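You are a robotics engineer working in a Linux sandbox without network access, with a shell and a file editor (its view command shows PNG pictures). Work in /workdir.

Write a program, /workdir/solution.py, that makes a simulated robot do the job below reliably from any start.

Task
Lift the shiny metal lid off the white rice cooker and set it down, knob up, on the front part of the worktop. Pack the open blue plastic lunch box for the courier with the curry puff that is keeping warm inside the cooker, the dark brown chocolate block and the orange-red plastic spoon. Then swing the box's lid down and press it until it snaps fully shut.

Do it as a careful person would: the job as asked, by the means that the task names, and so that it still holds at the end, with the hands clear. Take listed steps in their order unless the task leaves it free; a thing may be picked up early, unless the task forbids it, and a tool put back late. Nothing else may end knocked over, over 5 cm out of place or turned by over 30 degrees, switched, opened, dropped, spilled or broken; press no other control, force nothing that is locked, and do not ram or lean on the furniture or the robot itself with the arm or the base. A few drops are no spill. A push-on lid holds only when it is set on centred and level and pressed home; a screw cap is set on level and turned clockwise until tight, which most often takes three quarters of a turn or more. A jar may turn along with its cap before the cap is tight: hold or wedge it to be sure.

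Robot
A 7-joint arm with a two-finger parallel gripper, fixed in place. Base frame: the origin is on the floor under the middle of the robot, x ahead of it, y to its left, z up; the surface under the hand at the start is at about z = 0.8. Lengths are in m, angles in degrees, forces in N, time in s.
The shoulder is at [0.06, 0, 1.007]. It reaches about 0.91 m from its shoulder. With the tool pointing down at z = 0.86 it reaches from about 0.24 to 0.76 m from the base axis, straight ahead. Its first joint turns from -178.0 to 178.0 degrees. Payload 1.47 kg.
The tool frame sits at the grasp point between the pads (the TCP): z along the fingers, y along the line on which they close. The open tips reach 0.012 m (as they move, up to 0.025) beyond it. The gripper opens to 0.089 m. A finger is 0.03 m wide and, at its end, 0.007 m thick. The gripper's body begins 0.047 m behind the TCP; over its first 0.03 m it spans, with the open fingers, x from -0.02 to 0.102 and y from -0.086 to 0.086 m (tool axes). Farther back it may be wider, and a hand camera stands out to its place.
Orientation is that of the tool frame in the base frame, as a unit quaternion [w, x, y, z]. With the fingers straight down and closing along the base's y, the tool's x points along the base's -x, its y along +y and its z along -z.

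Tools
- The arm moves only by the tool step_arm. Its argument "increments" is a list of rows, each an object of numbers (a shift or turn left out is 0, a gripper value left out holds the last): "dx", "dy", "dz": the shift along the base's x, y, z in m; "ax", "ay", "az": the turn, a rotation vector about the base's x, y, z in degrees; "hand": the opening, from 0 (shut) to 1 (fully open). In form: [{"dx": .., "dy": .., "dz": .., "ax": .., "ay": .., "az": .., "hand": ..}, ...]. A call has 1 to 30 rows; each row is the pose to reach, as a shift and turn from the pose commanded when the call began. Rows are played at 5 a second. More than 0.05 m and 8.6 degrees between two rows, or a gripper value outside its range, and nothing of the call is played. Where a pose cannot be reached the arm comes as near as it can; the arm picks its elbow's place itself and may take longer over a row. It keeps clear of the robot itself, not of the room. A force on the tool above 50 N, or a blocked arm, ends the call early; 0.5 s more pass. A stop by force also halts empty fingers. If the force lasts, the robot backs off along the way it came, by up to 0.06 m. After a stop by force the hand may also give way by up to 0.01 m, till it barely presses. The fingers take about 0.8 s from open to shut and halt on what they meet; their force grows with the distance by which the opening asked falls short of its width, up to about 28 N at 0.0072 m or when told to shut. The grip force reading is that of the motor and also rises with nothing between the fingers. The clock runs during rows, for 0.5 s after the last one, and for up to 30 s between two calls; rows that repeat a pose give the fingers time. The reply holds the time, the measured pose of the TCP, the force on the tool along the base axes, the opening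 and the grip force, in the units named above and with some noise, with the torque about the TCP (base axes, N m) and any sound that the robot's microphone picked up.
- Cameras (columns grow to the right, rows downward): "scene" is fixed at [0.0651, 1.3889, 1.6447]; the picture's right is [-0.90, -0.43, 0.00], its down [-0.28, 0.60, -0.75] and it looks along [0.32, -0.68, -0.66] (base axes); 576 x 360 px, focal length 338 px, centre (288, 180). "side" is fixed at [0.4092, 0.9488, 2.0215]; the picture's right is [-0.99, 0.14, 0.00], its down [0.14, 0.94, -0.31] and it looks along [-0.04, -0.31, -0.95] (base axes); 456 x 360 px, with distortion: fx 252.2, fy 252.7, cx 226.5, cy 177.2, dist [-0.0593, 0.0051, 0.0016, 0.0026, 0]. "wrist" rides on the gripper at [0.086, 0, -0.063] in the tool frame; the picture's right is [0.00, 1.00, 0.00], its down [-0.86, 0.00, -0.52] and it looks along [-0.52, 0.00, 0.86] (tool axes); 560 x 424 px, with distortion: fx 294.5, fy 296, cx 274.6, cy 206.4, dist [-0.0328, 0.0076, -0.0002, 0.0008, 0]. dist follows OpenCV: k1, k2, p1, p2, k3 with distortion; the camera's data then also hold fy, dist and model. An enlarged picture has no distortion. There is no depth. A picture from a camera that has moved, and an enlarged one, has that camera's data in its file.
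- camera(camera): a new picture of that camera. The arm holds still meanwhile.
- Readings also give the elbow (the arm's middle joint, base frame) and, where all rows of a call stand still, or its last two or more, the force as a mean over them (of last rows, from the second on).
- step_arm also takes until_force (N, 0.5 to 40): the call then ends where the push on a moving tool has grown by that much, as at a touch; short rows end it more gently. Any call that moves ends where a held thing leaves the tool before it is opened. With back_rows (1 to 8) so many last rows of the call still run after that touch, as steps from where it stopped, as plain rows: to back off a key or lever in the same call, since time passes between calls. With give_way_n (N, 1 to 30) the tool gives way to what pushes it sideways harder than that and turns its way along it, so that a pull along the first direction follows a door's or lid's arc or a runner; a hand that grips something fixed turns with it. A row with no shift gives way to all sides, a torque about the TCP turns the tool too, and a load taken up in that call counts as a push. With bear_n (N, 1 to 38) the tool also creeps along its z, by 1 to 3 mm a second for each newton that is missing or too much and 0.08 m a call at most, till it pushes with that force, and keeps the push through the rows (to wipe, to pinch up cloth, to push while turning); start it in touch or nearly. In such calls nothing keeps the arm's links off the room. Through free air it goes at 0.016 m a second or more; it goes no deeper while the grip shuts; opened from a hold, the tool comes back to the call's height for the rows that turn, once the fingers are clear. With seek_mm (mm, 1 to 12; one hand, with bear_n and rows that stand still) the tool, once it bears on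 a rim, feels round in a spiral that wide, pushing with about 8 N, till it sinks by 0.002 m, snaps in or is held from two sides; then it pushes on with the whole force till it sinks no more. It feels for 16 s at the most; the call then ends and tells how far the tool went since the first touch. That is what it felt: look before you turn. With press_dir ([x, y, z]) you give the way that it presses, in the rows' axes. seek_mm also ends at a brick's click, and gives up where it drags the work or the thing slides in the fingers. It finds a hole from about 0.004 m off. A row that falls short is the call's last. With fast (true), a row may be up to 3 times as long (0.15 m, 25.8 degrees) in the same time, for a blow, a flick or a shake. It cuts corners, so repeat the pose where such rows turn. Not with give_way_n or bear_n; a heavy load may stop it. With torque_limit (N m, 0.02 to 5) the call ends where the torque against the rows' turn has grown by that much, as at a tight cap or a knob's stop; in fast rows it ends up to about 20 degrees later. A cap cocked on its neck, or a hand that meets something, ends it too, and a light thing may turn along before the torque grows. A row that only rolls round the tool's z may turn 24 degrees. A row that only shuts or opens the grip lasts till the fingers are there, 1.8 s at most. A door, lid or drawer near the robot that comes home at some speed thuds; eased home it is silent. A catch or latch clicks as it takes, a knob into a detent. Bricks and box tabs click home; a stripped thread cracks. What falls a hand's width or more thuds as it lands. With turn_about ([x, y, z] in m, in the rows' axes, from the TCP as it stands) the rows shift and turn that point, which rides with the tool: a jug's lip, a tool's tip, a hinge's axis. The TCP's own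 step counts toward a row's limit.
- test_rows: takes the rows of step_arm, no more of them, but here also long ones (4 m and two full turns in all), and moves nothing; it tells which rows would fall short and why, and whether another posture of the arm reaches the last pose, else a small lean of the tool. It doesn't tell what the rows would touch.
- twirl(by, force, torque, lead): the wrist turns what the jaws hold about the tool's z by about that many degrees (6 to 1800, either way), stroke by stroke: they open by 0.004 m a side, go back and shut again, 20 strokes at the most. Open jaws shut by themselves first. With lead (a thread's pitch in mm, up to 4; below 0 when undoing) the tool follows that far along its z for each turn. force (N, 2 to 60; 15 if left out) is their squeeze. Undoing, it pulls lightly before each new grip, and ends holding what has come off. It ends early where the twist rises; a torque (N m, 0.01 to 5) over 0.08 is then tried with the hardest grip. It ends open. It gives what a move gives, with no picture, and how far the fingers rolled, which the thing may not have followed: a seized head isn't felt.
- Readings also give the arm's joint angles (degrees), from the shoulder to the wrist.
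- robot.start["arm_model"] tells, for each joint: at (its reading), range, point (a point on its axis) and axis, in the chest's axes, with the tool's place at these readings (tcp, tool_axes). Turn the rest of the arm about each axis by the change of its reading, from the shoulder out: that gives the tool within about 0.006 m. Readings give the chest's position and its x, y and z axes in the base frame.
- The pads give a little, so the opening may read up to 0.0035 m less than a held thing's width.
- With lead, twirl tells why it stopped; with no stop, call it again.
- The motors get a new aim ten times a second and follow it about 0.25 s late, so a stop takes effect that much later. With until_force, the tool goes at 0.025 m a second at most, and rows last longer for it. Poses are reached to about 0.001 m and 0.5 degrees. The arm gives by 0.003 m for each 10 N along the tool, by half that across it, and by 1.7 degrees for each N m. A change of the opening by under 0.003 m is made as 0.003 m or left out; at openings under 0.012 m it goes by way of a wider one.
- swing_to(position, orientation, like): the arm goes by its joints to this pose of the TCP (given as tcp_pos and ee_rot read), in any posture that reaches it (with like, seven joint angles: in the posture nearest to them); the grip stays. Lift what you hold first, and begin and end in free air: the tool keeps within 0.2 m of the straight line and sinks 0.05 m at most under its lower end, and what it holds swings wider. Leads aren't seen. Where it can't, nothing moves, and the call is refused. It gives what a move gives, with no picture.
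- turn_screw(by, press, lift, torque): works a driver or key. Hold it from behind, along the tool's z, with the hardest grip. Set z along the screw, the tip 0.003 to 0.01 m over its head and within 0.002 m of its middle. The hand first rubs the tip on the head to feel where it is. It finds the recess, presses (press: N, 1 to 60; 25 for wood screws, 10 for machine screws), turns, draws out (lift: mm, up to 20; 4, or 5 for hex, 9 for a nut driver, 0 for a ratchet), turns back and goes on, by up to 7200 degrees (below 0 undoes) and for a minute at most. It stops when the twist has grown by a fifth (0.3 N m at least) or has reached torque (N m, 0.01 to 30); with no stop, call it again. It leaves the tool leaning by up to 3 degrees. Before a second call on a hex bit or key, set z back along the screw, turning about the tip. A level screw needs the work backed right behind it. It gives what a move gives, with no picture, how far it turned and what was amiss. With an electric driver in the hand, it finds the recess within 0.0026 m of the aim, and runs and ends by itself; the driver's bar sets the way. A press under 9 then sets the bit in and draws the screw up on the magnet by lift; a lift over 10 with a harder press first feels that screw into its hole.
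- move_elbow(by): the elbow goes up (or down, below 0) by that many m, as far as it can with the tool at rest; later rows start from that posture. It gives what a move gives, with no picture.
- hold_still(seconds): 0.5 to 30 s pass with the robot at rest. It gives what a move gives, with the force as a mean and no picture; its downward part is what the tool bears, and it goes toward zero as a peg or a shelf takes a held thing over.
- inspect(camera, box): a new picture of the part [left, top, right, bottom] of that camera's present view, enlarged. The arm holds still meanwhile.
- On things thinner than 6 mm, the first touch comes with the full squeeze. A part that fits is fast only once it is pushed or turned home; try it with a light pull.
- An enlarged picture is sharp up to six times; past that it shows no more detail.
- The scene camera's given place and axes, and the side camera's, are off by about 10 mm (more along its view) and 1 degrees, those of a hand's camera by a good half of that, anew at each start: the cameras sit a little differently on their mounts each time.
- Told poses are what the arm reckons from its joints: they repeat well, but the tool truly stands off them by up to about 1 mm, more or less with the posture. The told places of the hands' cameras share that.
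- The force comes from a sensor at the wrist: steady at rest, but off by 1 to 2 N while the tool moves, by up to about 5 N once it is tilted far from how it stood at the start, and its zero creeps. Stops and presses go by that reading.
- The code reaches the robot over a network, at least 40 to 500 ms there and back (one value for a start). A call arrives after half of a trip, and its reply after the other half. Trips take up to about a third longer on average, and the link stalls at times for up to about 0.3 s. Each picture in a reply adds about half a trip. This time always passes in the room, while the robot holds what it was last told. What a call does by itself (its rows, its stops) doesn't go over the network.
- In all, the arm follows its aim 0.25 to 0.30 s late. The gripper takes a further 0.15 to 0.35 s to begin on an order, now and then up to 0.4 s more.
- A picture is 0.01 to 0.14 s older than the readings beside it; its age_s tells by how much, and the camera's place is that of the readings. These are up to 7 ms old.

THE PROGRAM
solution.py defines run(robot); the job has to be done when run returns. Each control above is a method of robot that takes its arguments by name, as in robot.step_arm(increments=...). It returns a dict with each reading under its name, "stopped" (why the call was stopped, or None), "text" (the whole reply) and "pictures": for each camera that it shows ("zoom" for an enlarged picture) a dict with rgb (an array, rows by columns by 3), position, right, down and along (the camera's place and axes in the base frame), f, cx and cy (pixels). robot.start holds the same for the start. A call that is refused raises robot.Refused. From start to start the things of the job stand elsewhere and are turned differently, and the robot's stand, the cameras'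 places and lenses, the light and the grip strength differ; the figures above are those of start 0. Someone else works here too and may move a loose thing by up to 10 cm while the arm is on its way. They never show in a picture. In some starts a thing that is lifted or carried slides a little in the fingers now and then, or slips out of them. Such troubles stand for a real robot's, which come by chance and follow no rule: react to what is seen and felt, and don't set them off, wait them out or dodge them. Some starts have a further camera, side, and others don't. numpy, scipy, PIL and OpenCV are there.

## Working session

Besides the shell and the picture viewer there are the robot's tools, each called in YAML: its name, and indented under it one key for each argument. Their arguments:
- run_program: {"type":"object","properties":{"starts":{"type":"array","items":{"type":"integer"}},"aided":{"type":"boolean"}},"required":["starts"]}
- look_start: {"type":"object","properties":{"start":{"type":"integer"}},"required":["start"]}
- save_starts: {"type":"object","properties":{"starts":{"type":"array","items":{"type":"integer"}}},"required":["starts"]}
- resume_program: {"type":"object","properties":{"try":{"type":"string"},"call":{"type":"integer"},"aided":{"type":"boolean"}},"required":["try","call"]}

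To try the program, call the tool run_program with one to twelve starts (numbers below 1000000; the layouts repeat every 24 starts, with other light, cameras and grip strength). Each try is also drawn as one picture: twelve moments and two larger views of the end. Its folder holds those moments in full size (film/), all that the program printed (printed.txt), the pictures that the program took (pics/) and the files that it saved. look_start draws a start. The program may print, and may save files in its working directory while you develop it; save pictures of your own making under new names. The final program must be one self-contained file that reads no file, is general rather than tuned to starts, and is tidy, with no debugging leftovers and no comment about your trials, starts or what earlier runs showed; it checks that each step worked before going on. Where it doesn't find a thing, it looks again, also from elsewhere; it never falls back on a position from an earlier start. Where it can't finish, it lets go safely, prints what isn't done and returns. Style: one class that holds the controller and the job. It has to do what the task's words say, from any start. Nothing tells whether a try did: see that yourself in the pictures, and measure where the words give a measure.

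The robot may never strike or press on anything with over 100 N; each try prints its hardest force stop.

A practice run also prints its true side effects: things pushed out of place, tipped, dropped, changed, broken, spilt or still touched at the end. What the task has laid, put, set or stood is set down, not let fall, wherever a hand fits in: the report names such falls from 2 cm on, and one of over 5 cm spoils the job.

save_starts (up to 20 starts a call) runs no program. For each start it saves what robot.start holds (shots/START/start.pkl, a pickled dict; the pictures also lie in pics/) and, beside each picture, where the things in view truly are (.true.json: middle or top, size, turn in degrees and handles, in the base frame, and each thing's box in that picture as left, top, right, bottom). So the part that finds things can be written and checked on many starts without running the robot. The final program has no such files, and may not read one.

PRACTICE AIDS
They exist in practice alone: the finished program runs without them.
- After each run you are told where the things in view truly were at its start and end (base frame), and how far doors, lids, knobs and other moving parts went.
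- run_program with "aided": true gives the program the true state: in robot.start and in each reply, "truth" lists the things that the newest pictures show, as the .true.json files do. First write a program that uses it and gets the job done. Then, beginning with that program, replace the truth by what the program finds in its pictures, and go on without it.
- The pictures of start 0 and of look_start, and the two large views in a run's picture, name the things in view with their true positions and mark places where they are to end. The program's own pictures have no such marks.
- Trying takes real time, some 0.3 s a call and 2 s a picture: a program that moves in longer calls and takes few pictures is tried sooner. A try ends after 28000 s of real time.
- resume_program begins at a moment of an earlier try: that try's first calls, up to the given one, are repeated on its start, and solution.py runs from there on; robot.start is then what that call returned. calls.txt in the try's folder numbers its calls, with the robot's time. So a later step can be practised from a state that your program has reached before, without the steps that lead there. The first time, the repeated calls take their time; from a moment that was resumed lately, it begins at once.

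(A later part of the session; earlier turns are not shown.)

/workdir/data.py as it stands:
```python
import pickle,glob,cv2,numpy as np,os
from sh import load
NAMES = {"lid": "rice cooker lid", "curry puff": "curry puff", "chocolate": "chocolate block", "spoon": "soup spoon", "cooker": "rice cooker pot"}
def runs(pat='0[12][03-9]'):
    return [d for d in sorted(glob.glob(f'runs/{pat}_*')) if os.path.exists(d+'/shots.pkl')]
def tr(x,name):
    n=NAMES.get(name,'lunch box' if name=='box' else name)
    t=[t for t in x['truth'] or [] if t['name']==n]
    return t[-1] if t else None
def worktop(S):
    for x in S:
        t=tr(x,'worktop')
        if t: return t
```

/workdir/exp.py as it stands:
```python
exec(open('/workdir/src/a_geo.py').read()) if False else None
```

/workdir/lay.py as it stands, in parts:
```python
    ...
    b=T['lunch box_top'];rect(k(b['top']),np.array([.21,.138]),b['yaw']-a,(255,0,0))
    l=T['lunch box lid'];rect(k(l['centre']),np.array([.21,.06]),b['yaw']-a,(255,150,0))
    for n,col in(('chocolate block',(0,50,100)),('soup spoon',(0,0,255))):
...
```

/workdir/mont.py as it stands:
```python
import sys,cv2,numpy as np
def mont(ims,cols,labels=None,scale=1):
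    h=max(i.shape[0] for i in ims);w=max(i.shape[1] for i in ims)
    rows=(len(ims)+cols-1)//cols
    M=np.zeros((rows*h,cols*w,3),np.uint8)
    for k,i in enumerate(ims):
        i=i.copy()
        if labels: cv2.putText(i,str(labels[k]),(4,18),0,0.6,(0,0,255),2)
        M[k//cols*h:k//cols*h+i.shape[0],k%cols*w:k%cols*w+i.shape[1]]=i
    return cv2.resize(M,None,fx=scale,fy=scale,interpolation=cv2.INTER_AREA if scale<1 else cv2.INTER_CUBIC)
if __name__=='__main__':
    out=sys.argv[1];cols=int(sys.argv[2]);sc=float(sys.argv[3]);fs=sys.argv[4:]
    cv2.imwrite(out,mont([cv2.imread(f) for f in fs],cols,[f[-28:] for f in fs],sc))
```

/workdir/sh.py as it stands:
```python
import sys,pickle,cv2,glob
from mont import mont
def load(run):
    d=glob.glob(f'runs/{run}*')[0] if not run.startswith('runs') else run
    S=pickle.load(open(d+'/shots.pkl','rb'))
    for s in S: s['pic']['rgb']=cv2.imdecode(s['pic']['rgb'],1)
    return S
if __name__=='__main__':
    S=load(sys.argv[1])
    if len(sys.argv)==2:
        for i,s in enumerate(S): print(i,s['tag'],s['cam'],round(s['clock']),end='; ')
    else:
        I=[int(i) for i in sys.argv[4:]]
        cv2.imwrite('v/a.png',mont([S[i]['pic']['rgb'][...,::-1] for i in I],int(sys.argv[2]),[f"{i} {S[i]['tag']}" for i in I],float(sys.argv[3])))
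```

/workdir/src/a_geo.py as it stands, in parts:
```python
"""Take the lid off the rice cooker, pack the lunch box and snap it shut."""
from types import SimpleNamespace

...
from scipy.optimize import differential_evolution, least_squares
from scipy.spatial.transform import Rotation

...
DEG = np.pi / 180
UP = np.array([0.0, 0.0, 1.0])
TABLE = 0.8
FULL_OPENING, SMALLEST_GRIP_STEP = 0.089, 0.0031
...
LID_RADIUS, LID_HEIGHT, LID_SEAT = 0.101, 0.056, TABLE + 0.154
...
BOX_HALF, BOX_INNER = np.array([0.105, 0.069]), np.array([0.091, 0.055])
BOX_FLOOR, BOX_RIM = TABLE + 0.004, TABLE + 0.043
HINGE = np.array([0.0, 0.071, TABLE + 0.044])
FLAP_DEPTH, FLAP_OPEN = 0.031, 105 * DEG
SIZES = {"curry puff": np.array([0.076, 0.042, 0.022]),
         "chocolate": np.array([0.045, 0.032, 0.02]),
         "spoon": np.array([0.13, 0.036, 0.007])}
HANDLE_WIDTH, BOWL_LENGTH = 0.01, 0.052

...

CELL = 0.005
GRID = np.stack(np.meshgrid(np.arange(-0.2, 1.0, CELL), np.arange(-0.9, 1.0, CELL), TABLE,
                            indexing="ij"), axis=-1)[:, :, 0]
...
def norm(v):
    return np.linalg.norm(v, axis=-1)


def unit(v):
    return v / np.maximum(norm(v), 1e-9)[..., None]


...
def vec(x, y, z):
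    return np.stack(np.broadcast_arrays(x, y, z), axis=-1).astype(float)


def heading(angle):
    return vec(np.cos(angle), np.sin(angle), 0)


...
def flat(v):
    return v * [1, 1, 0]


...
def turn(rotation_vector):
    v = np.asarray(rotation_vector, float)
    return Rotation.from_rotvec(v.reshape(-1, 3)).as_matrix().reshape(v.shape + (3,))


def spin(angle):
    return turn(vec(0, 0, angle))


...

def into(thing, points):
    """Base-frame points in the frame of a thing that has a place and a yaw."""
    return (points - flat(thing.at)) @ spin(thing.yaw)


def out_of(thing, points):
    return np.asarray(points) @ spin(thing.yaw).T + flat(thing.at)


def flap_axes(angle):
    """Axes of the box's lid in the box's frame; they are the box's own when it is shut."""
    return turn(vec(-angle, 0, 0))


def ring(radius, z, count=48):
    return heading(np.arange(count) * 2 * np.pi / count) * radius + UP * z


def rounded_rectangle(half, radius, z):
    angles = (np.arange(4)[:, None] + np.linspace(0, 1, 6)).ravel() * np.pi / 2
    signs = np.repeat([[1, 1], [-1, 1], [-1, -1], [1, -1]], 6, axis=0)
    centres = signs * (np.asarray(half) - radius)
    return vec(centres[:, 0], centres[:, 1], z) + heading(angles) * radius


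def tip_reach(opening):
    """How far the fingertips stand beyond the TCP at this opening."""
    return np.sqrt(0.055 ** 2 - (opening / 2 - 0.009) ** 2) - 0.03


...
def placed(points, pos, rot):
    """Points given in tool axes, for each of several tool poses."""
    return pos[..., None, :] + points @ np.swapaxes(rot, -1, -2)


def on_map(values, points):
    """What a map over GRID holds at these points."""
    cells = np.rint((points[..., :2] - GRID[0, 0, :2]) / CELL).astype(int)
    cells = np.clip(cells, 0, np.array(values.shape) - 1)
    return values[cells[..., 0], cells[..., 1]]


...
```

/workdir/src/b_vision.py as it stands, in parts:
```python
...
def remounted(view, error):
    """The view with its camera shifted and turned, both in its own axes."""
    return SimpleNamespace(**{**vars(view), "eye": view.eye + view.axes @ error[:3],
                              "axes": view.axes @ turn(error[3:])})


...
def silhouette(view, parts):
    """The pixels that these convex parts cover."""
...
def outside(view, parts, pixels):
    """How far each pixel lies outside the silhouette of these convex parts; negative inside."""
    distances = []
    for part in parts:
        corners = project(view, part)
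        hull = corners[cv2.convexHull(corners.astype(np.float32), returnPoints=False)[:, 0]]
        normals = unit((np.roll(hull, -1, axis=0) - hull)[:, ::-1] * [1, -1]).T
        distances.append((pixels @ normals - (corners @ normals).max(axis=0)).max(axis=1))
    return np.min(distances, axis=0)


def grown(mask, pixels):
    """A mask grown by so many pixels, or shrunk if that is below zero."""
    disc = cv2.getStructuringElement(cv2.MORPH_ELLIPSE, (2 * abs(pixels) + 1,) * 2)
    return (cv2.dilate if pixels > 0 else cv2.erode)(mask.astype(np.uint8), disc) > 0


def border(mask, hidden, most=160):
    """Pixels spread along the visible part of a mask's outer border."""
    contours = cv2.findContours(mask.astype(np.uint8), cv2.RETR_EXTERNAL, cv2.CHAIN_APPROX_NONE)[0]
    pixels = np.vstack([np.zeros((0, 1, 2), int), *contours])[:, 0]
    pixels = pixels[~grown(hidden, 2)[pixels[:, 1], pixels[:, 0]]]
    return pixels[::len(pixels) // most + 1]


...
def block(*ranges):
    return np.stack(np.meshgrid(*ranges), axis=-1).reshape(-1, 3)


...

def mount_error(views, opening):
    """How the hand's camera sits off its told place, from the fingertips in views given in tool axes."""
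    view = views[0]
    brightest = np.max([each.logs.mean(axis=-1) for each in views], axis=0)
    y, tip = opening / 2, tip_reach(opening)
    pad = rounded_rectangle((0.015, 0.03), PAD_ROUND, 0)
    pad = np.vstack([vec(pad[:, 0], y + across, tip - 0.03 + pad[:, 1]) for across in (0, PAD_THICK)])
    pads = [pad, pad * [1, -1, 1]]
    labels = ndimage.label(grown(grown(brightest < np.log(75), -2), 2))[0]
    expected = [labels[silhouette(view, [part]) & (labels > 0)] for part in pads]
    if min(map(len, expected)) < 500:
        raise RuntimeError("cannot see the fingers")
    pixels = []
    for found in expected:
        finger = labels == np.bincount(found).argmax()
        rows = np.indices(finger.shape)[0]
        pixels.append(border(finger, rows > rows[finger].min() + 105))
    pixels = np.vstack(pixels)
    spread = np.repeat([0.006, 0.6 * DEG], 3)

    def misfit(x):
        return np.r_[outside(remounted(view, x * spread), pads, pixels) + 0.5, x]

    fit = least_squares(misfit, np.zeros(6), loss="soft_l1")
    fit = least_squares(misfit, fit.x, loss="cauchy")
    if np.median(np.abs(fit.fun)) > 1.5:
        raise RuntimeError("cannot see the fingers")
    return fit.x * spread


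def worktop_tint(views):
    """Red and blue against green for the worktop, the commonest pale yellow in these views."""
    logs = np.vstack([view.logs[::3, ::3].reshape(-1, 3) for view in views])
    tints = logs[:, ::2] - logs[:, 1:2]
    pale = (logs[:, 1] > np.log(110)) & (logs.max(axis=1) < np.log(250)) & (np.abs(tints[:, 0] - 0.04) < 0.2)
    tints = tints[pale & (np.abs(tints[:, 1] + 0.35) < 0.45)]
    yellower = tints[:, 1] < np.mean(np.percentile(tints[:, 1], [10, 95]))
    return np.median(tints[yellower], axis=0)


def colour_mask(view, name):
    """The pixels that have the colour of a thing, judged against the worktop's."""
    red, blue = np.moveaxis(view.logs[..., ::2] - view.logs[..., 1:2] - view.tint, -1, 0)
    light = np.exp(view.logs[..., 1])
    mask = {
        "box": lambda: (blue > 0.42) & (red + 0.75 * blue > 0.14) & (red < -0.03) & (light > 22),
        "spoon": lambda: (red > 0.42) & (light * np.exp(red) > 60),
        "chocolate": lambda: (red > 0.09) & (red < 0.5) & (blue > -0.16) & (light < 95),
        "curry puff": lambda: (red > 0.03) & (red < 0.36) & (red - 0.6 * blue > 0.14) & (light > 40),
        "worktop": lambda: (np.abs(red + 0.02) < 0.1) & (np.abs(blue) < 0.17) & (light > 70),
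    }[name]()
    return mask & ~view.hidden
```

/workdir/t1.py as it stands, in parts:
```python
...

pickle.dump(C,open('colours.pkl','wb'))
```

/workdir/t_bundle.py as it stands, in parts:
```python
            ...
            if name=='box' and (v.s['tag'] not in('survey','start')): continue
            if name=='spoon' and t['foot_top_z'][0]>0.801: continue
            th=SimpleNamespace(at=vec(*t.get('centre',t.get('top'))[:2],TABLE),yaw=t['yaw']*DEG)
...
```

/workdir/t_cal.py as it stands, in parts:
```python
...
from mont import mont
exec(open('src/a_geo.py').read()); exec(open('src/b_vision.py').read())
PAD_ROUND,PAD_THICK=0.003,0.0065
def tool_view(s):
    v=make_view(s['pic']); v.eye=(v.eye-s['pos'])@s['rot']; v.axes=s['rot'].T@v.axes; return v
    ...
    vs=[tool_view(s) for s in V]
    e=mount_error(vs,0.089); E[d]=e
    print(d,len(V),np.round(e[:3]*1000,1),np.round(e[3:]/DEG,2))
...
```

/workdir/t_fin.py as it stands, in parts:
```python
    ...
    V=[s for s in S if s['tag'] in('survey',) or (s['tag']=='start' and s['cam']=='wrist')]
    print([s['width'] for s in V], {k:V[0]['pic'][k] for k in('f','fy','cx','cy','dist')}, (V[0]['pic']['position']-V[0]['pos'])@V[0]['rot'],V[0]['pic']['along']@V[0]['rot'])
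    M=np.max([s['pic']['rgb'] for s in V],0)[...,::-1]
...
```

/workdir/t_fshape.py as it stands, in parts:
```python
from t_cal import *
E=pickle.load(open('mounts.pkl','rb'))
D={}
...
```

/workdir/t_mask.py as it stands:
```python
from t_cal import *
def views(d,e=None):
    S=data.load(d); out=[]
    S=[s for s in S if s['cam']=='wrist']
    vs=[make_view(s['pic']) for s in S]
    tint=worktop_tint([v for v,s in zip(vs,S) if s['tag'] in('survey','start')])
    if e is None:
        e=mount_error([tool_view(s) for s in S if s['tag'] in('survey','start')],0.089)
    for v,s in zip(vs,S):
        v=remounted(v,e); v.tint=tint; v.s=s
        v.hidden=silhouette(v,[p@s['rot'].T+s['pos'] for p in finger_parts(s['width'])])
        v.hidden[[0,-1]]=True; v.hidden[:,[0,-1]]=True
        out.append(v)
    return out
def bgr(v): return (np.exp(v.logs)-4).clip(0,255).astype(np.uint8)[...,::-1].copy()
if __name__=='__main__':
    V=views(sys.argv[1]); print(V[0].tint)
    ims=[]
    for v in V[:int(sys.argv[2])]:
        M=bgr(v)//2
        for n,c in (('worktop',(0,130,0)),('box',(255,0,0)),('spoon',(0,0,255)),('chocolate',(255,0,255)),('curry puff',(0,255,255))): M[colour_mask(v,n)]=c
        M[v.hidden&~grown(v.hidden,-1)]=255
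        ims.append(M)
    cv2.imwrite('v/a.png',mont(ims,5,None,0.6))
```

```bash
cd /workdir; python3 - <<'E'
s=open('src/b_vision.py').read()
a=s.index('def mount_error'); b=s.index('def worktop_tint')
s=s[:a]+'''def mount_error(views):
    """How the hand's camera sits off its told place, from the open fingers in views given in tool axes."""
    brightest = np.max([view.logs.mean(axis=-1) for view in views], axis=0)
    y, tip = FULL_OPENING / 2, tip_reach(FULL_OPENING) - 0.0003
    pad = np.vstack([block((-0.0146, 0.0146), (y + 0.0004, y + 0.0077), tip),
                     block((-0.0146, 0.0146), (y + 0.0004, y + 0.0098), tip - 0.04)])
    pads, rows, pixels = [pad, pad * [1, -1, 1]], np.indices(brightest.shape)[0], []
    for pad in pads:
        expected = silhouette(views[0], [pad])
        dark = brightest < np.percentile(brightest[expected], 25) + 0.8
        labels = ndimage.label(grown(grown(dark, -2), 2))[0]
        finger = labels == np.bincount(labels[expected & (labels > 0)], minlength=1).argmax()
        pixels.append(border(finger, rows > rows[finger].min() + 95))
    pixels = np.vstack(pixels)

    def error(x):
        return np.r_[x[:3] / 1000, 0, 0, x[3] * DEG]

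    fit = robust_fit(lambda x: outside(remounted(views[0], error(x)), pads, pixels), np.zeros(4))
    if np.median(np.abs(fit.fun)) > 1.5 or norm(fit.x) > 30:
        raise RuntimeError("cannot make out the fingers")
    return error(fit.x)


def robust_fit(misfit, start):
    rough = least_squares(misfit, start, loss="soft_l1", xtol=1e-3, ftol=1e-3, max_nfev=25)
    return least_squares(misfit, rough.x, loss="cauchy", xtol=1e-3, ftol=1e-3, max_nfev=25)


'''+s[b:]
s=s.replace("    return np.min(distances, axis=0)\n","    return np.min(distances, axis=0) + 0.5\n").replace("How far each pixel lies outside","How far each pixel reaches outside")
s+='''

def solids(name, flap=FLAP_OPEN):
    """The convex parts of a thing, in its own frame."""
    if name == "box":
        tray = np.vstack([rounded_rectangle(BOX_HALF - 0.013, 0.02, 0),
                          rounded_rectangle(BOX_HALF - 0.001, 0.022, BOX_RIM - TABLE)])
        cover = np.vstack([rounded_rectangle(BOX_HALF - inset, 0.022, z)
                           for inset, z in ((0.002, 0), (0.002, 0.012), (0.0065, 0.028))])
        return [tray, (cover - flat(HINGE)) @ flap_axes(flap).T + HINGE - UP * TABLE]
    length, width, height = SIZES[name]
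    if name == "spoon":
        bowl = ring(1, 0.005, 20) * [BOWL_LENGTH / 2, width / 2, 1] + [(length - BOWL_LENGTH) / 2, 0, 0]
        return [bowl, block((-length / 2, 0.01), (-HANDLE_WIDTH / 2, HANDLE_WIDTH / 2), (0, 0.003))]
    if name == "chocolate":
        foot = rounded_rectangle((length / 2, width / 2), 0.003, 0)
    else:
        foot = heading(np.linspace(0, np.pi, 13)) * [length / 2, width - 0.004, 0] - [0, width / 2 - 0.004, 0]
        foot = np.vstack([foot, block((-0.035, 0.035), -width / 2, 0)])
    return [np.vstack([foot + UP * 0.002, foot + UP * (height - 0.002)])]
'''
open('src/b_vision.py','w').write(s)
s=open('src/a_geo.py').read()
s=s.replace('np.array([0.13, 0.036, 0.007])','np.array([0.13, 0.039, 0.007])').replace('HANDLE_WIDTH, BOWL_LENGTH = 0.01, 0.052','HANDLE_WIDTH, BOWL_LENGTH = 0.01, 0.06')
open('src/a_geo.py','w').write(s)
E
sed -i 's/mount_error(vs,0.089)/mount_error(vs)/' t_cal.py; sed -i 's/,0.089)$/)/' t_mask.py; grep -n mount_error t_mask.py
cat > t_stat.py <<'E'
from t_mask import *
E=pickle.load(open('mounts.pkl','rb'))
rng=np.random.default_rng(0)
C={}
def add(k,F,m,n=150):
    f=F[m]
    if len(f): C.setdefault(k,[]).append(f[rng.integers(len(f),size=min(n,len(f)))])
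def true_thing(s,name):
    t=data.tr(s,name)
    if not t: return None
    return SimpleNamespace(at=vec(*t.get('centre',t.get('top'))[:2],TABLE if name=='box' else t['foot_top_z'][0]),yaw=t['yaw']*DEG,tilt=t.get('tilt',0))
if __name__=='__main__':
  for d in data.runs():
    S=[s for s in data.load(d) if s['cam']=='wrist' and s['tag'] in('survey','start')]
    if not S or 'start59' in d: continue
    e=mount_error([tool_view(s) for s in S])
    if d in E: print(d,np.round((e-E[d])[:3]*1000,1),np.round((e-E[d])[3:]/DEG,2))
    for v in views(d,e):
        F=np.dstack([v.logs[..., ::2] - v.logs[..., 1:2] - v.tint,v.logs[...,1]])
        for name in('chocolate','curry puff','spoon','box'):
            th=true_thing(v.s,name)
            if not th or th.tilt>3 or v.s['load']: continue
            if name=='box' and v.s['tag'] not in('survey','spot box'): continue
            if name!='box' and v.s['tag'] not in('spot '+name,'spot box'): continue
            fl=data.tr(v.s,'lunch box lid'); flap=fl['now']*DEG if fl else FLAP_OPEN
            sil=silhouette(v,[out_of(th,q)+UP*th.at[2] for q in solids(name,flap)])
            k=3 if name!='box' else 5
            add((name,'in'),F,grown(sil,-k)&~v.hidden); add((name,'out'),F,grown(sil,k+12)&~grown(sil,k)&~v.hidden)
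        w=data.tr(v.s,'worktop')
        if w and v.s['tag']=='survey':
            th=SimpleNamespace(at=np.array(w['top']),yaw=(w['yaw']-180)*DEG)
            add(('worktop','in'),F,silhouette(v,[out_of(th,block((-0.17,0.05),(-0.55,0.5),0.8))])&~v.hidden,400)
            add(('worktop','out'),F,silhouette(v,[out_of(th,block((-0.3,-0.19),(-0.55,0.5),0.8))])&~v.hidden,400)
  C={k:np.vstack(x) for k,x in C.items()}; pickle.dump(C,open('colours.pkl','wb'))
  ims=[]
  for name in('chocolate','curry puff','spoon','box','worktop'):
    for (i,j) in((0,1),(0,2),(1,2)):
        lim={0:(-0.7,0.7) if name!='spoon' else(-0.7,1.3),1:(-0.9,1.1),2:(2.3,5.7)}
        if name=='worktop': lim={0:(-0.25,0.25),1:(-0.3,0.6),2:(2.3,5.7)}
        H=[np.histogram2d(C[name,k][:,j],C[name,k][:,i],bins=(140,200),range=(lim[j],lim[i]))[0][::-1] for k in('in','out')]
        H=[np.clip(np.log1p(h)*70+(h>0)*40,0,255) for h in H]
        im=cv2.resize(np.dstack([H[1],H[1]*0.7,H[0]]).astype(np.uint8),(500,280),interpolation=cv2.INTER_NEAREST)
        for t in np.arange(-1,1.3,0.2):
            x=int((t-lim[i][0])/(lim[i][1]-lim[i][0])*500); cv2.line(im,(x,0),(x,280),(70,70,70) if abs(t)>.01 else (0,160,0),1); cv2.putText(im,f'{t:.1f}',(x+1,275),0,0.35,(255,255,255))
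        for t in (np.arange(-1,1.3,0.2) if j==1 else np.log([15,30,60,120,240])):
            y=int(280-(t-lim[j][0])/(lim[j][1]-lim[j][0])*280); cv2.line(im,(0,y),(500,y),(70,70,70) if abs(t)>.01 else (0,160,0),1); cv2.putText(im,f'{t:.1f}' if j==1 else f'{np.exp(t):.0f}',(470,y-1),0,0.35,(255,255,255))
        cv2.putText(im,name+' '+'rbl'[i]+'/'+'rbl'[j],(3,14),0,0.5,(255,255,255)); ims.append(im)
  cv2.imwrite('v/a.png',mont(ims,3))
E
time python3 t_stat.py
```

```text
8:        e=mount_error([tool_view(s) for s in S if s['tag'] in('survey','start')])
runs/014_start1 [ 1.6  1.6 -0.2] [ 0.25 -0.33  0.27]
runs/014_start15 [-1.9  1.4  1.7] [ 0.15 -0.07  0.55]
runs/014_start21 [-0.8  0.3 -0. ] [0.17 0.14 0.09]
runs/014_start3 [ 1.5 -0.2  0.3] [-0.02 -0.48  0.1 ]
runs/014_start7 [-0.4 -1.4  0.5] [-0.02 -0.01  0.05]
runs/014_start9 [-0.8  0.1  1.6] [-0.09  0.52 -0.69]
runs/020_start50 [ 1.3 -0.4 -0.1] [ 0.   -0.52  0.1 ]
runs/020_start52 [1.  0.5 0.1] [ 0.28 -0.05  0.08]
runs/020_start53 [ 1.3 -1.2 -0.1] [ 0.05 -0.42  0.3 ]
runs/020_start56 [-1.5  0.2 -0.5] [-0.48  0.32 -0.43]
runs/020_start58 [ 1.8  1.3 -0.6] [ 0.64 -0.13  0.24]
runs/020_start61 [ 0.8  1.  -0.2] [ 0.31 -0.2  -0.1 ]
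runs/020_start64 [ 0.5  0.5 -0.6] [ 0.29 -0.37  0.02]
runs/020_start65 [ 0.2 -0.7 -2.2] [ 0.38  0.06 -0.28]
runs/020_start67 [-1.3 -1.  -0.8] [-0.1   0.35 -0.21]
runs/020_start70 [ 0.  -1.2  0.1] [-0.17  0.29 -0.21]
runs/020_start71 [ 1.8  0.5 -2. ] [-0.08 -0.49  0.05]
real	0m12.029s
user	0m12.665s
sys	0m0.407s
```

View /workdir/v/a.png

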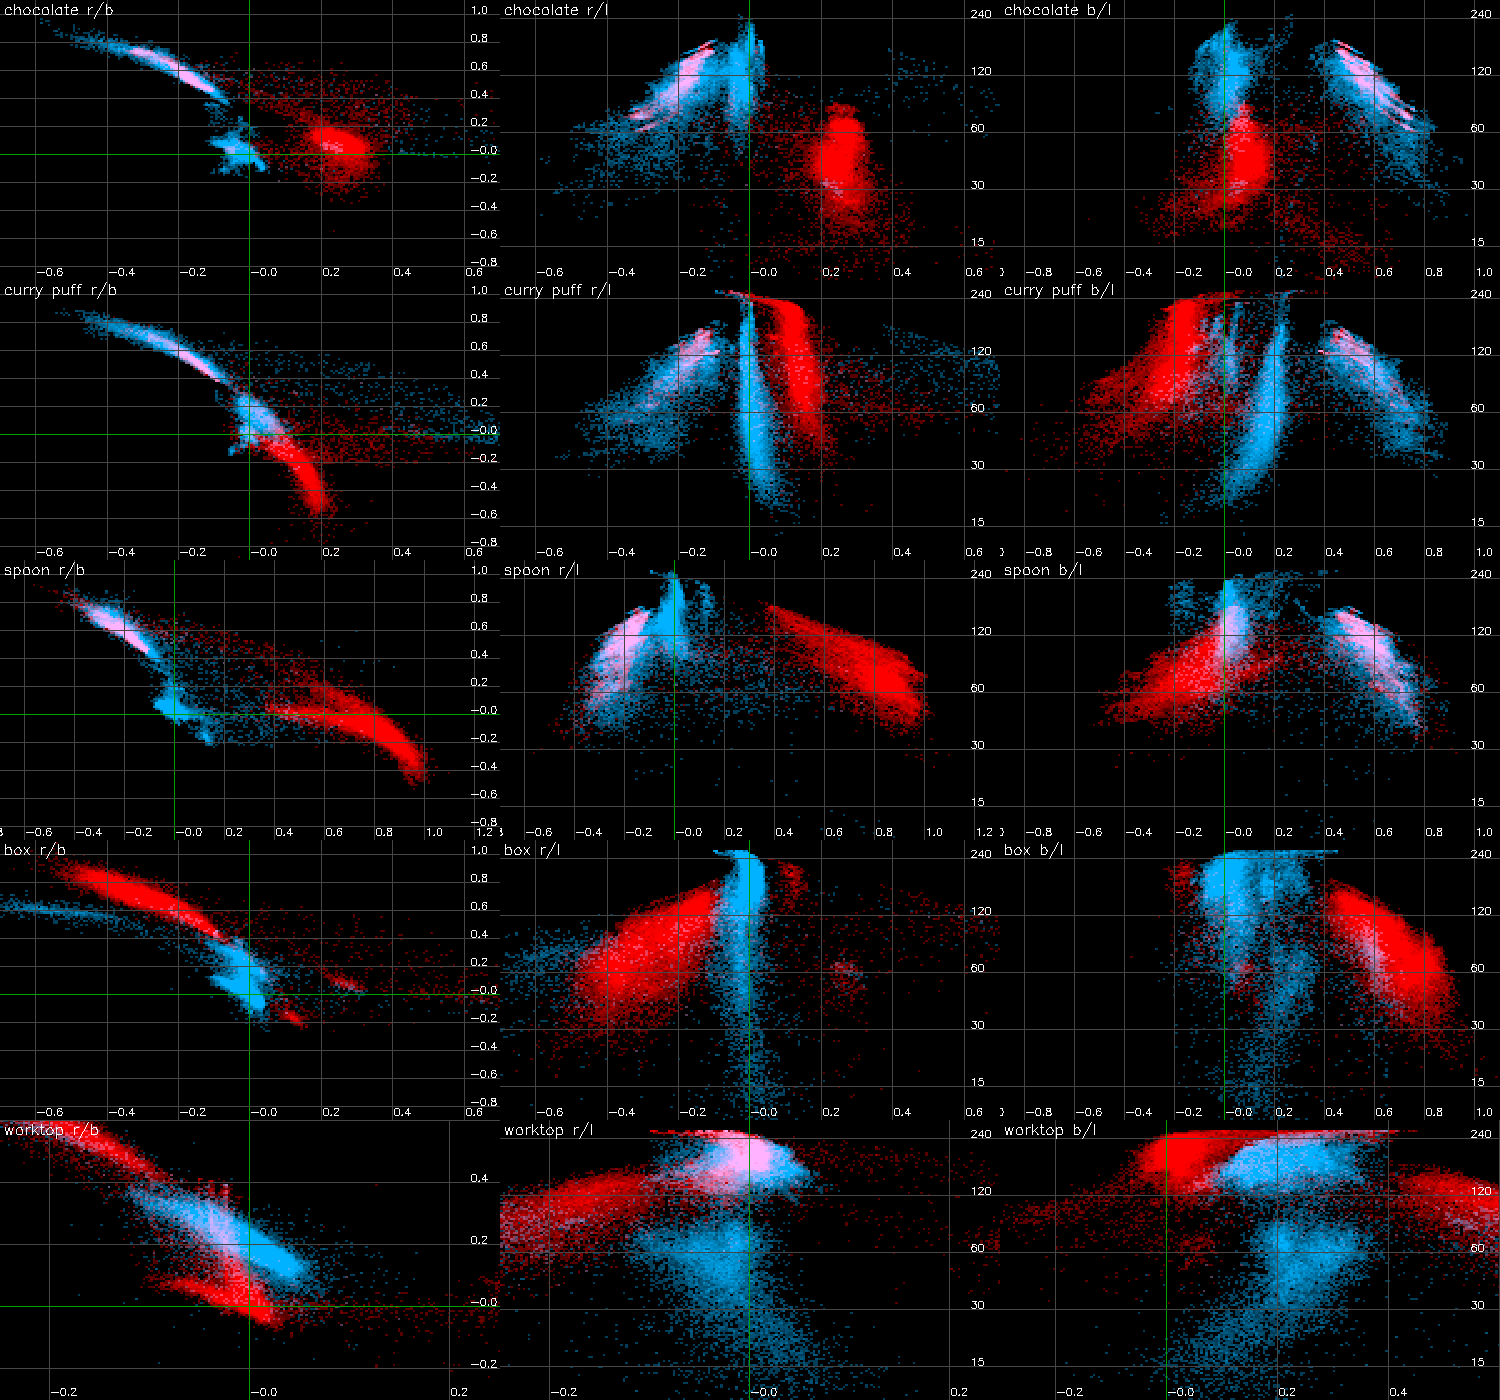

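```bash
cd /workdir; cat > src/b_vision.py <<'E'


# ------------------------------------------------------------------ vision

def make_view(picture):
    """A picture without distortion, with its camera and its colours as logarithms."""
    lens = np.array([[picture["f"], 0, picture["cx"]], [0, picture.get("fy", picture["f"]), picture["cy"]], [0, 0, 1]])
    maps = cv2.initUndistortRectifyMap(lens, np.asarray(picture.get("dist", np.zeros(5)), float), None, lens,
                                       picture["rgb"].shape[1::-1], cv2.CV_32FC1)
    rgb = cv2.remap(picture["rgb"].astype(np.float32), *maps, cv2.INTER_LINEAR, borderMode=cv2.BORDER_REPLICATE)
    return SimpleNamespace(logs=np.log(cv2.GaussianBlur(rgb, (0, 0), 0.9) + 4), lens=lens,
                           eye=np.array(picture["position"]),
                           axes=np.column_stack([picture[axis] for axis in ("right", "down", "along")]))


def project(view, points):
    seen = (points - view.eye) @ view.axes @ view.lens.T
    return seen[..., :2] / np.maximum(seen[..., 2:], 1e-3)


def cast(view, pixel, height):
    """The point at this height that a pixel shows."""
    ray = view.axes @ np.linalg.solve(view.lens, np.r_[pixel, 1])
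    return view.eye + ray * (height - view.eye[2]) / min(ray[2], -1e-3)


def sample(view, image, points):
    """What an image in the view's pixels holds at a sheet of points; zero outside the picture."""
    pixels = np.clip(project(view, points), -9, 9999).astype(np.float32)
    return cv2.remap(image.astype(np.float32), pixels[..., 0], pixels[..., 1], cv2.INTER_LINEAR)


def silhouette(view, parts):
    """The pixels that these convex parts cover."""
    mask = np.zeros(view.logs.shape[:2], np.uint8)
    for part in parts:
        corners = np.clip(project(view, part), -4000, 4000)
        cv2.fillConvexPoly(mask, cv2.convexHull(np.rint(corners * 8).astype(np.int32)), 1, shift=3)
    return mask > 0


def outside(view, parts, pixels):
    """How far each pixel reaches outside the silhouette of these convex parts; negative inside."""
    distances = []
    for part in parts:
        corners = project(view, part)
        hull = corners[cv2.convexHull(corners.astype(np.float32), returnPoints=False)[:, 0]]
        normals = unit((np.roll(hull, -1, axis=0) - hull)[:, ::-1] * [1, -1]).T
        distances.append((pixels @ normals - (corners @ normals).max(axis=0)).max(axis=1))
    return np.min(distances, axis=0) + 0.5


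def grown(mask, *steps):
    """A mask grown by each number of pixels in turn, or shrunk where that is below zero."""
    for step in steps:
        disc = cv2.getStructuringElement(cv2.MORPH_ELLIPSE, (2 * abs(step) + 1,) * 2)
        mask = (cv2.dilate if step > 0 else cv2.erode)(mask.astype(np.uint8), disc) > 0
    return mask


def border(mask, hidden, most=120):
    """Pixels spread along the visible part of a mask's outer border."""
    contours = cv2.findContours(mask.astype(np.uint8), cv2.RETR_EXTERNAL, cv2.CHAIN_APPROX_NONE)[0]
    pixels = np.vstack([np.zeros((0, 1, 2), int), *contours])[:, 0]
    pixels = pixels[~grown(hidden, 2)[pixels[:, 1], pixels[:, 0]]]
    return pixels[::len(pixels) // most + 1]


def robust_fit(misfit, start, loss="cauchy"):
    return least_squares(misfit, start, loss=loss, xtol=1e-4, ftol=1e-3, max_nfev=20)


def mount_shift(views):
    """How far the hand's camera sits off its told place, in tool axes, going by the open fingers."""
    view, brightest = views[0], np.max([view.logs.mean(axis=-1) for view in views], axis=0)
    y, tip = FULL_OPENING / 2, tip_reach(FULL_OPENING) - 0.0003
    pad = np.vstack([block((-0.0146, 0.0146), (y + 0.0004, y + 0.0077), tip),
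                     block((-0.0146, 0.0146), (y + 0.0004, y + 0.0098), tip - 0.04)])
    rows, pixels = np.indices(brightest.shape)[0], []

    def pads(shift):
        return [placed(pad * [1, side, 1] - shift / 1000, *view.tool) for side in (1, -1)]

    for part in pads(0):
        expected = silhouette(view, [part])
        labels = ndimage.label(grown(brightest < np.percentile(brightest[expected], 25) + 0.8, -2, 2))[0]
        finger = labels == np.bincount(labels[expected & (labels > 0)], minlength=1).argmax()
        pixels.append(border(finger, rows > rows[finger].min() + 95))
    fit = SimpleNamespace(x=np.zeros(3))
    for loss in ("soft_l1", "cauchy"):
        fit = robust_fit(lambda shift: outside(view, pads(shift), np.vstack(pixels)), fit.x, loss)
    if min(map(len, pixels)) < 40 or np.median(np.abs(fit.fun)) > 1.5 or norm(fit.x) > 30:
        raise RuntimeError("cannot make out the fingers")
    return fit.x / 1000


def worktop_tint(views):
    """Red and blue against green for the worktop, the commonest pale yellow in these views."""
    logs = np.vstack([view.logs[::3, ::3].reshape(-1, 3) for view in views])
    tints = logs[:, ::2] - logs[:, 1:2]
    pale = (logs[:, 1] > np.log(110)) & (logs.max(axis=1) < np.log(250)) & (np.abs(tints[:, 0] - 0.04) < 0.2)
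    tints = tints[pale & (np.abs(tints[:, 1] + 0.35) < 0.45)]
    return np.median(tints[tints[:, 1] < np.mean(np.percentile(tints[:, 1], [10, 95]))], axis=0)


def colour_masks(view, tint):
    """The pixels that have the colour of each kind of thing, judged against the worktop's."""
    red, blue = np.moveaxis(view.logs[..., ::2] - view.logs[..., 1:2] - tint, -1, 0)
    light = view.logs[..., 1] - np.log(60)
    glare = view.logs.min(axis=-1) > np.log(205)
    golden = (red < 0.33) & (light > -0.6) & (blue < 0.33 * light - 0.12)
    masks = {
        "box": (blue + 0.6 * red > 0.33) & (red < -0.04) & (light > -1),
        "spoon": (red > 0.3) & (red + 0.5 * light > 0.5),
        "chocolate": (red - 0.15 * light > 0.09) & (red + 0.5 * light < 0.5) & (light < 0.4) & ~golden,
        "curry puff": golden & (red - 0.5 * blue > 0.11),
        "yellow": golden & (blue < 0.1 * light - 0.03) & (red > -0.15),
        "worktop": (blue + 0.8 * red < 0.075) & (np.abs(red + 0.04) < 0.11) & (blue > -0.2) & (light > 0),
        "floor": (blue + 0.8 * red > 0.1) & (np.abs(red) < 0.15) & (light > 0.5) & ~glare,
        "glare": glare}
    return {kind: mask & ~view.hidden for kind, mask in masks.items()}


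def fit_thing(view, name, blob, guesses, leaning=False):
    """Move a thing from the best of the guesses until its silhouette matches a blob, and score the match."""
    pixels, foot = border(blob, view.hidden), guesses[0].at[2]

    def thing(x):
        tilt = x[3] * DEG if leaning else guesses[0].tilt
        lift = SIZES[name][0] / 2 * abs(np.sin(tilt)) if leaning else 0
        return posed(vec(x[0] / 1000, x[1] / 1000, foot + lift), x[2] * DEG, tilt)

    def misfit(x):
        return outside(view, solids(name, thing(x)), pixels)

    if len(pixels) < 20:
        return None
    starts = [np.r_[guess.at[:2] * 1000, guess.yaw / DEG, guess.tilt / DEG][:3 + leaning] for guess in guesses]
    fits = [robust_fit(misfit, start, "soft_l1") for start in starts]
    found = thing(min((robust_fit(misfit, fit.x) for fit in sorted(fits, key=lambda fit: fit.cost)[:3]),
                      key=lambda fit: fit.cost).x)
    model = silhouette(view, solids(name, found))
    shown = model & ~view.hidden
    found.score = np.sum(shown & blob) / max(np.sum(shown | blob), 1)
    found.whole = np.mean(sample(view, ~view.hidden, np.vstack(solids(name, found))[None]))
    return found


def blobs(mask, least):
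    """The connected patches of a mask with at least so many pixels, holes filled, and their middles."""
    contours = cv2.findContours(grown(mask, 2, -3, 1).astype(np.uint8), cv2.RETR_EXTERNAL, cv2.CHAIN_APPROX_NONE)[0]
    for contour in contours:
        if cv2.contourArea(contour) >= least:
            blob = cv2.drawContours(np.zeros(mask.shape, np.uint8), [contour], 0, 1, cv2.FILLED) > 0
            yield blob, np.argwhere(blob).mean(axis=0)[::-1]


def ring_match(view, sheet, radius):
    """For each point of a level sheet: how much of a circle around it runs along edges, and how much is in view."""
    cell = sheet[1, 0, 0] - sheet[0, 0, 0]
    top = sample(view, view.logs, sheet)
    shown = grown(sample(view, ~view.hidden, sheet) > 0.99, -2)
    edges = ((cv2.Sobel(top, -1, 0, 1) + 1j * cv2.Sobel(top, -1, 1, 0)) ** 2).sum(axis=-1)
    edges *= shown / (np.abs(edges) + EDGE_FLOOR)
    steps = np.arange(-int(radius / cell) - 3, int(radius / cell) + 4)
    offsets = steps[:, None] + 1j * steps
    band = np.exp(-(np.abs(offsets) - radius / cell) ** 2)
    band /= band.sum()
    return (fftconvolve(edges, band * np.exp(-2j * np.angle(offsets)), "same").real,
            fftconvolve(shown, band, "same"))


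def find_circle(views, sheet, radius):
    """The point of a level sheet around which the views best show a circle of this radius, and its score."""
    along_edges, shown = np.sum([ring_match(view, sheet, radius) for view in views], axis=0)
    scores = along_edges / np.maximum(shown, 0.6 * len(views) ** 0.5)
    best = np.unravel_index(scores.argmax(), scores.shape)
    return sheet[best], scores[best]


def patch(centre, reach, cell=0.001):
    steps = np.arange(-reach, reach, cell)
    return centre + vec(steps[:, None], steps, 0)
E
python3 - <<'E'
s=open('/workdir/src/a_geo.py').read()
s=s.replace("from scipy.spatial","from scipy.signal import fftconvolve\nfrom scipy.spatial")
s=s.replace("CELL = 0.005\n","EDGE_FLOOR = 0.3\nCELL = 0.005\n")
s=s.replace('''def into(thing, points):''','''def posed(at, yaw=0.0, tilt=0.0):
    """A thing's place (the middle of its underside), yaw and tilt. The box's tilt is that of its lid."""
    return SimpleNamespace(at=at, yaw=yaw, tilt=tilt)


def own_axes(thing):
    return spin(thing.yaw) @ turn([0, -thing.tilt, 0])


def into(thing, points):''')
s=s.replace('''def tip_reach(opening):''','''def block(*ranges):
    return np.stack(np.meshgrid(*ranges), axis=-1).reshape(-1, 3)


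@cache
def shape(name):
    """The convex parts of a thing in its own frame; the box's lid is given shut, from its hinge."""
    if name == "box":
        tray = [rounded_rectangle(BOX_HALF - inset, 0.022, z) for inset, z in ((0.013, TABLE), (0.001, BOX_RIM))]
        flap = [rounded_rectangle(BOX_HALF - inset, 0.022, z) for inset, z in ((0.002, 0), (0.002, 0.012), (0.0065, 0.028))]
        return [np.vstack(tray), np.vstack(flap) - flat(HINGE)]
    length, width, height = SIZES[name]
    if name == "spoon":
        bowl = ring(1, 0.005, 20) * [BOWL_LENGTH / 2, width / 2, 1] + [(length - BOWL_LENGTH) / 2, 0, 0]
        return [bowl, block((-length / 2, 0.01), (-HANDLE_WIDTH / 2, HANDLE_WIDTH / 2), (0, 0.003))]
    if name == "chocolate":
        foot = rounded_rectangle((length / 2, width / 2), 0.003, 0)
    else:
        arc = heading(np.linspace(0, np.pi, 13)) * [length / 2, width - 0.004, 0] - [0, width / 2 - 0.004, 0]
        foot = np.vstack([arc, block((-0.035, 0.035), -width / 2, 0)])
    return [np.vstack([foot + UP * 0.002, foot + UP * (height - 0.002)])]


def solids(name, thing):
    """The convex parts of a thing in the base frame."""
    if name == "box":
        tray, flap = shape(name)
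        return [out_of(thing, tray), out_of(thing, flap @ flap_axes(thing.tilt).T + HINGE)]
    axes = own_axes(thing)
    return [part @ axes.T + thing.at for part in shape(name)]


def finger_parts(opening):
    """Generous convex parts that hold the fingers and their links, in tool axes."""
    y, tip = opening / 2, tip_reach(opening)
    pad = np.vstack([block((-0.017, 0.017), (y - 0.001, y + 0.009), tip + 0.001),
                     block((-0.017, 0.017), (y - 0.001, y + 0.017), tip - 0.042)])
    link = np.vstack([block((-0.016, 0.016), (y, y + 0.024), tip - 0.038),
                      block((-0.018, 0.018), (0.0, 0.045 + y / 2), -0.07)])
    return [part * [1, side, 1] for part in (pad, link) for side in (1, -1)]


def tip_reach(opening):''')
s=s.replace("from types import","from functools import cache\nfrom types import")
open('/workdir/src/a_geo.py','w').write(s)
E
cat > vlib.py <<'E'
import data,cv2,numpy as np,sys,pickle,time
from mont import mont
exec(open('src/a_geo.py').read()); exec(open('src/b_vision.py').read())
def views(d):
    S=[s for s in data.load(d) if s['cam']=='wrist']
    vs=[]
    for s in S:
        v=make_view(s['pic']); v.tool=(s['pos'],s['rot']); v.s=s; vs.append(v)
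    sv=[v for v in vs if v.s['tag'] in('survey','start')]
    if not sv: return []
    tint=worktop_tint(sv); e=mount_shift(sv)
    for v in vs:
        s=v.s; v.eye=v.eye+s['rot']@e
        v.hidden=silhouette(v,[p@s['rot'].T+s['pos'] for p in finger_parts(s['width'])])
        v.hidden[[0,-1]]=True; v.hidden[:,[0,-1]]=True
        v.masks=colour_masks(v,tint)
    return vs
def bgr(v): return (np.exp(v.logs)-4).clip(0,255).astype(np.uint8)[...,::-1].copy()
def true_thing(s,name):
    t=data.tr(s,name)
    if not t: return None
    th=posed(vec(*t.get('centre',t.get('top'))[:2],TABLE if name=='box' else t['foot_top_z'][0]),t['yaw']*DEG,0.0); th.ttilt=t.get('tilt',0)
    if name=='box':
        fl=data.tr(s,'lunch box lid'); th.tilt=fl['now']*DEG if fl else FLAP_OPEN
    return th
def draw(M,v,parts,col):
    m=silhouette(v,parts); M[m&~grown(m,-1)]=col
E
cat > t_ring.py <<'E'
from vlib import *
for d in data.runs():
    V=views(d)
    if not V: continue
    sv=[v for v in V if v.s['tag'] in('survey','start')]
    L=[true_thing(v.s,'lid') for v in V if true_thing(v.s,'lid')][0]
    sheet=GRID+UP*(0.96-TABLE)
    a,b=np.sum([ring_match(v,sheet,LID_RADIUS) for v in sv],0); sc=a/np.maximum(b,0.6*len(sv)**.5)
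    far=norm(flat(GRID-L.at))>0.03
    out=f"{d[5:]:12s} coarse {sc[~far].max():.2f} vis {on_map(b,L.at):.1f} other {sc[far].max():.2f} err {norm(flat(GRID.reshape(-1,3)[sc.argmax()]-L.at))*1000:3.0f} |"
    for v in V:
        if v.s['tag']=='spot lid':
            t=true_thing(v.s,'lid')
            if not t: continue
            best=max(((*find_circle([v],patch(t.at+UP*dz,0.14),r),r,dz) for r in(0.099,0.101,0.103) for dz in(0,0.004,0.008)),key=lambda x:x[1])
            p,s=find_circle([v],patch(t.at+UP*0.004,0.14),0.101)
            kb=max(((*find_circle([v],patch(t.at+UP*0.054,0.03,0.0005),r),r) for r in(0.017,0.018,0.019,0.02)),key=lambda x:x[1])
            out+=f" {s:.2f}/{norm(flat(p-t.at))*1000:.0f} ({best[2]*1000:.0f},{best[3]*1000:.0f}) k{kb[1]:.2f}/{kb[2]*1000:.0f}/{norm(flat(kb[0]-t.at))*1000:.0f};"
    print(out)
E
time python3 t_ring.py
```

```text
013_start0   coarse 0.64 vis 1.7 other 0.72 err 349 | 0.59/2 (101,8) k0.85/17/2; 0.56/2 (103,4) k0.81/17/2; 0.51/5 (103,8) k0.80/17/2; 0.45/2 (103,4) k0.82/17/1;
014_start1   coarse 0.65 vis 1.8 other 0.90 err 368 | 0.74/1 (101,8) k0.85/17/2; 0.64/2 (101,8) k0.82/17/2; 0.54/4 (101,8) k0.87/17/2; 0.50/2 (101,8) k0.81/17/1;
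014_start15  coarse 0.75 vis 1.7 other 0.75 err  15 | 0.83/1 (101,4) k0.87/17/2; 0.88/3 (101,4) k0.80/17/3; 0.87/3 (103,0) k0.86/17/4; 0.82/2 (103,0) k0.83/17/2;
014_start21  coarse 0.75 vis 1.5 other 0.76 err 340 | 0.74/1 (101,8) k0.86/17/2; 0.67/1 (101,8) k0.82/17/0; 0.58/4 (101,8) k0.79/17/2; 0.48/1 (103,4) k0.94/17/1;
014_start3   coarse 0.76 vis 1.7 other 0.84 err 348 | 0.73/0 (101,8) k0.84/17/1; 0.65/1 (101,8) k0.84/17/1; 0.51/4 (101,8) k0.83/17/1; 0.51/1 (103,4) k0.86/17/1;
014_start7   coarse 0.74 vis 1.4 other 0.81 err 358 | 0.77/1 (103,0) k0.82/17/2; 0.80/1 (101,8) k0.77/17/1; 0.61/4 (101,8) k0.77/17/1; 0.67/1 (101,8) k0.88/17/2;
014_start9   coarse 0.74 vis 1.8 other 0.78 err 354 | 0.83/3 (103,0) k0.84/17/2; 0.81/3 (101,8) k0.79/17/2; 0.59/5 (103,4) k0.82/17/1; 0.60/4 (101,8) k0.88/17/3;
015_start50  coarse 0.77 vis 1.6 other 0.79 err 353 | 0.65/2 (101,8) k0.87/17/2; 0.56/1 (103,4) k0.83/17/1; 0.55/5 (101,8) k0.81/17/2; 0.52/4 (103,4) k0.86/18/2;
015_start52  coarse 0.70 vis 1.6 other 0.83 err 361 | 0.73/1 (101,8) k0.86/17/1; 0.67/1 (101,8) k0.86/17/1; 0.50/3 (101,8) k0.88/17/2; 0.56/1 (101,8) k0.85/17/2;
015_start53  coarse 0.66 vis 1.0 other 0.81 err 360 | 0.80/1 (103,0) k0.84/17/3; 0.77/2 (101,8) k0.80/17/1; 0.57/5 (101,8) k0.83/17/2; 0.57/3 (101,8) k0.83/17/1;
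015_start54  coarse 0.68 vis 2.1 other 0.83 err 366 | 0.64/4 (101,8) k0.86/17/3; 0.62/4 (103,4) k0.84/17/4; 0.49/5 (101,8) k0.84/18/2; 0.46/6 (103,4) k0.82/18/2;
015_start56  coarse 0.75 vis 2.1 other 0.85 err 353 | 0.72/2 (101,8) k0.86/17/1; 0.76/2 (101,8) k0.83/17/2; 0.57/4 (101,8) k0.79/17/1; 0.54/1 (103,4) k0.84/17/1;
015_start58  coarse 0.79 vis 1.4 other 0.77 err   5 | 0.79/3 (101,8) k0.83/17/3; 0.78/3 (101,8) k0.76/17/1; 0.64/4 (101,8) k0.83/17/2; 0.63/2 (101,8) k0.79/17/3;
015_start59  coarse 0.73 vis 1.5 other 0.70 err  16 | 0.69/1 (101,8) k0.90/17/1; 0.63/1 (101,8) k0.83/17/1; 0.54/4 (103,4) k0.79/17/1; 0.49/1 (101,8) k0.91/17/1;
015_start60  coarse 0.57 vis 0.8 other 0.71 err 371 | 0.79/0 (101,8) k0.84/17/1; 0.71/0 (101,8) k0.80/17/1; 0.51/2 (103,4) k0.82/17/1; 0.67/1 (101,8) k0.95/17/0;
015_start62  coarse 0.77 vis 1.6 other 0.67 err   8 | 0.79/2 (103,0) k0.85/17/2; 0.80/1 (103,0) k0.79/17/0; 0.60/4 (101,8) k0.84/17/2; 0.62/1 (101,8) k0.83/17/0;
015_start66  coarse 0.45 vis 0.7 other 0.71 err 371 | 0.79/0 (101,8) k0.86/17/1; 0.69/0 (101,8) k0.84/17/1; 0.49/2 (101,8) k0.86/17/1; 0.61/1 (101,8) k0.83/17/1;
015_start68  coarse 0.77 vis 1.6 other 0.78 err 346 | 0.69/2 (101,8) k0.88/17/1; 0.75/1 (101,8) k0.81/17/3; 0.54/2 (101,8) k0.83/17/1; 0.55/3 (101,8) k0.87/17/3;
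020_start50  coarse 0.73 vis 2.1 other 0.70 err  15 | 0.61/2 (101,8) k0.86/17/2; 0.61/2 (101,8) k0.83/17/1; 0.56/4 (103,4) k0.77/17/1; 0.52/4 (103,4) k0.86/18/2;
020_start52  coarse 0.69 vis 2.2 other 0.71 err 362 | 0.76/1 (101,8) k0.88/17/1; 0.68/1 (101,8) k0.87/17/1; 0.50/3 (103,4) k0.87/17/1; 0.59/1 (101,8) k0.85/17/2;
020_start53  coarse 0.75 vis 1.8 other 0.73 err  16 | 0.81/2 (103,0) k0.84/17/3; 0.83/2 (101,8) k0.78/17/1; 0.59/4 (101,8) k0.83/17/2; 0.58/3 (101,8) k0.83/17/2;
020_start56  coarse 0.68 vis 2.4 other 0.73 err 332 | 0.69/2 (101,8) k0.86/17/0; 0.72/2 (101,8) k0.82/17/2; 0.57/4 (101,8) k0.81/17/2; 0.55/1 (103,4) k0.85/17/1;
020_start58  coarse 0.69 vis 2.4 other 0.71 err 356 | 0.77/2 (101,8) k0.84/17/3; 0.80/3 (101,8) k0.75/17/1; 0.64/4 (103,4) k0.83/17/2; 0.63/2 (101,8) k0.79/17/2;
020_start59  coarse 0.72 vis 2.6 other 0.74 err 331 | 0.66/1 (101,8) k0.88/17/1; 0.67/1 (101,8) k0.84/17/2; 0.55/3 (103,4) k0.82/17/1; 0.26/27 (103,8) k0.02/17/32; 0.22/52 (103,0) k0.04/20/25; 0.43/5 (103,4) k0.05/20/16; 0.32/13 (103,8) k0.22/17/14; 0.25/21 (103,8) k0.23/18/14; 0.43/1 (103,4) k0.07/17/21; 0.32/14 (103,8) k0.22/17/16; 0.25/17 (103,8) k0.26/19/13; 0.43/2 (103,4) k0.05/17/19; 0.32/13 (103,8) k0.22/17/15; 0.25/20 (103,8) k0.22/18/13; 0.43/1 (103,4) k0.16/17/42; 0.31/15 (103,8) k0.21/17/15; 0.25/12 (103,8) k0.22/20/12; 0.43/2 (103,4) k0.20/17/39; 0.35/7 (103,8) k0.20/17/7; 0.28/13 (103,8) k0.33/20/17; 0.42/1 (103,4) k0.11/17/15; 0.32/15 (103,8) k0.22/17/30; 0.24/13 (103,8) k0.21/17/22;
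020_start61  coarse 0.72 vis 2.1 other 0.81 err 320 | 0.61/0 (101,8) k0.87/17/2; 0.62/1 (103,4) k0.83/17/1; 0.54/5 (101,8) k0.77/17/1; 0.50/3 (103,4) k0.87/17/1;
020_start64  coarse 0.72 vis 1.9 other 0.64 err  16 | 0.80/2 (103,0) k0.87/17/2; 0.75/2 (101,8) k0.81/17/1; 0.59/4 (103,4) k0.84/17/2; 0.59/3 (101,8) k0.86/17/1;
020_start65  coarse 0.74 vis 1.6 other 0.60 err  12 | 0.70/2 (101,8) k0.82/17/3; 0.69/2 (101,8) k0.83/17/2; 0.56/4 (101,8) k0.84/17/3; 0.61/4 (101,8) k0.95/17/2;
020_start67  coarse 0.62 vis 2.4 other 0.77 err 359 | 0.64/1 (101,8) k0.86/17/2; 0.56/0 (103,4) k0.79/17/1; 0.55/6 (103,8) k0.77/17/2; 0.43/4 (103,4) k0.84/17/2;
020_start70  coarse 0.75 vis 2.2 other 0.74 err  11 | 0.64/1 (101,8) k0.83/17/2; 0.61/2 (101,8) k0.81/17/0; 0.53/4 (101,8) k0.82/17/2; 0.48/1 (103,4) k0.85/17/1;
020_start71  coarse 0.72 vis 2.0 other 0.60 err  10 | 0.74/1 (101,8) k0.84/17/1; 0.71/1 (101,8) k0.77/17/2; 0.57/3 (101,8) k0.79/17/1; 0.51/1 (101,8) k0.94/17/0;
real	0m35.933s
user	0m36.194s
sys	0m0.512s
```

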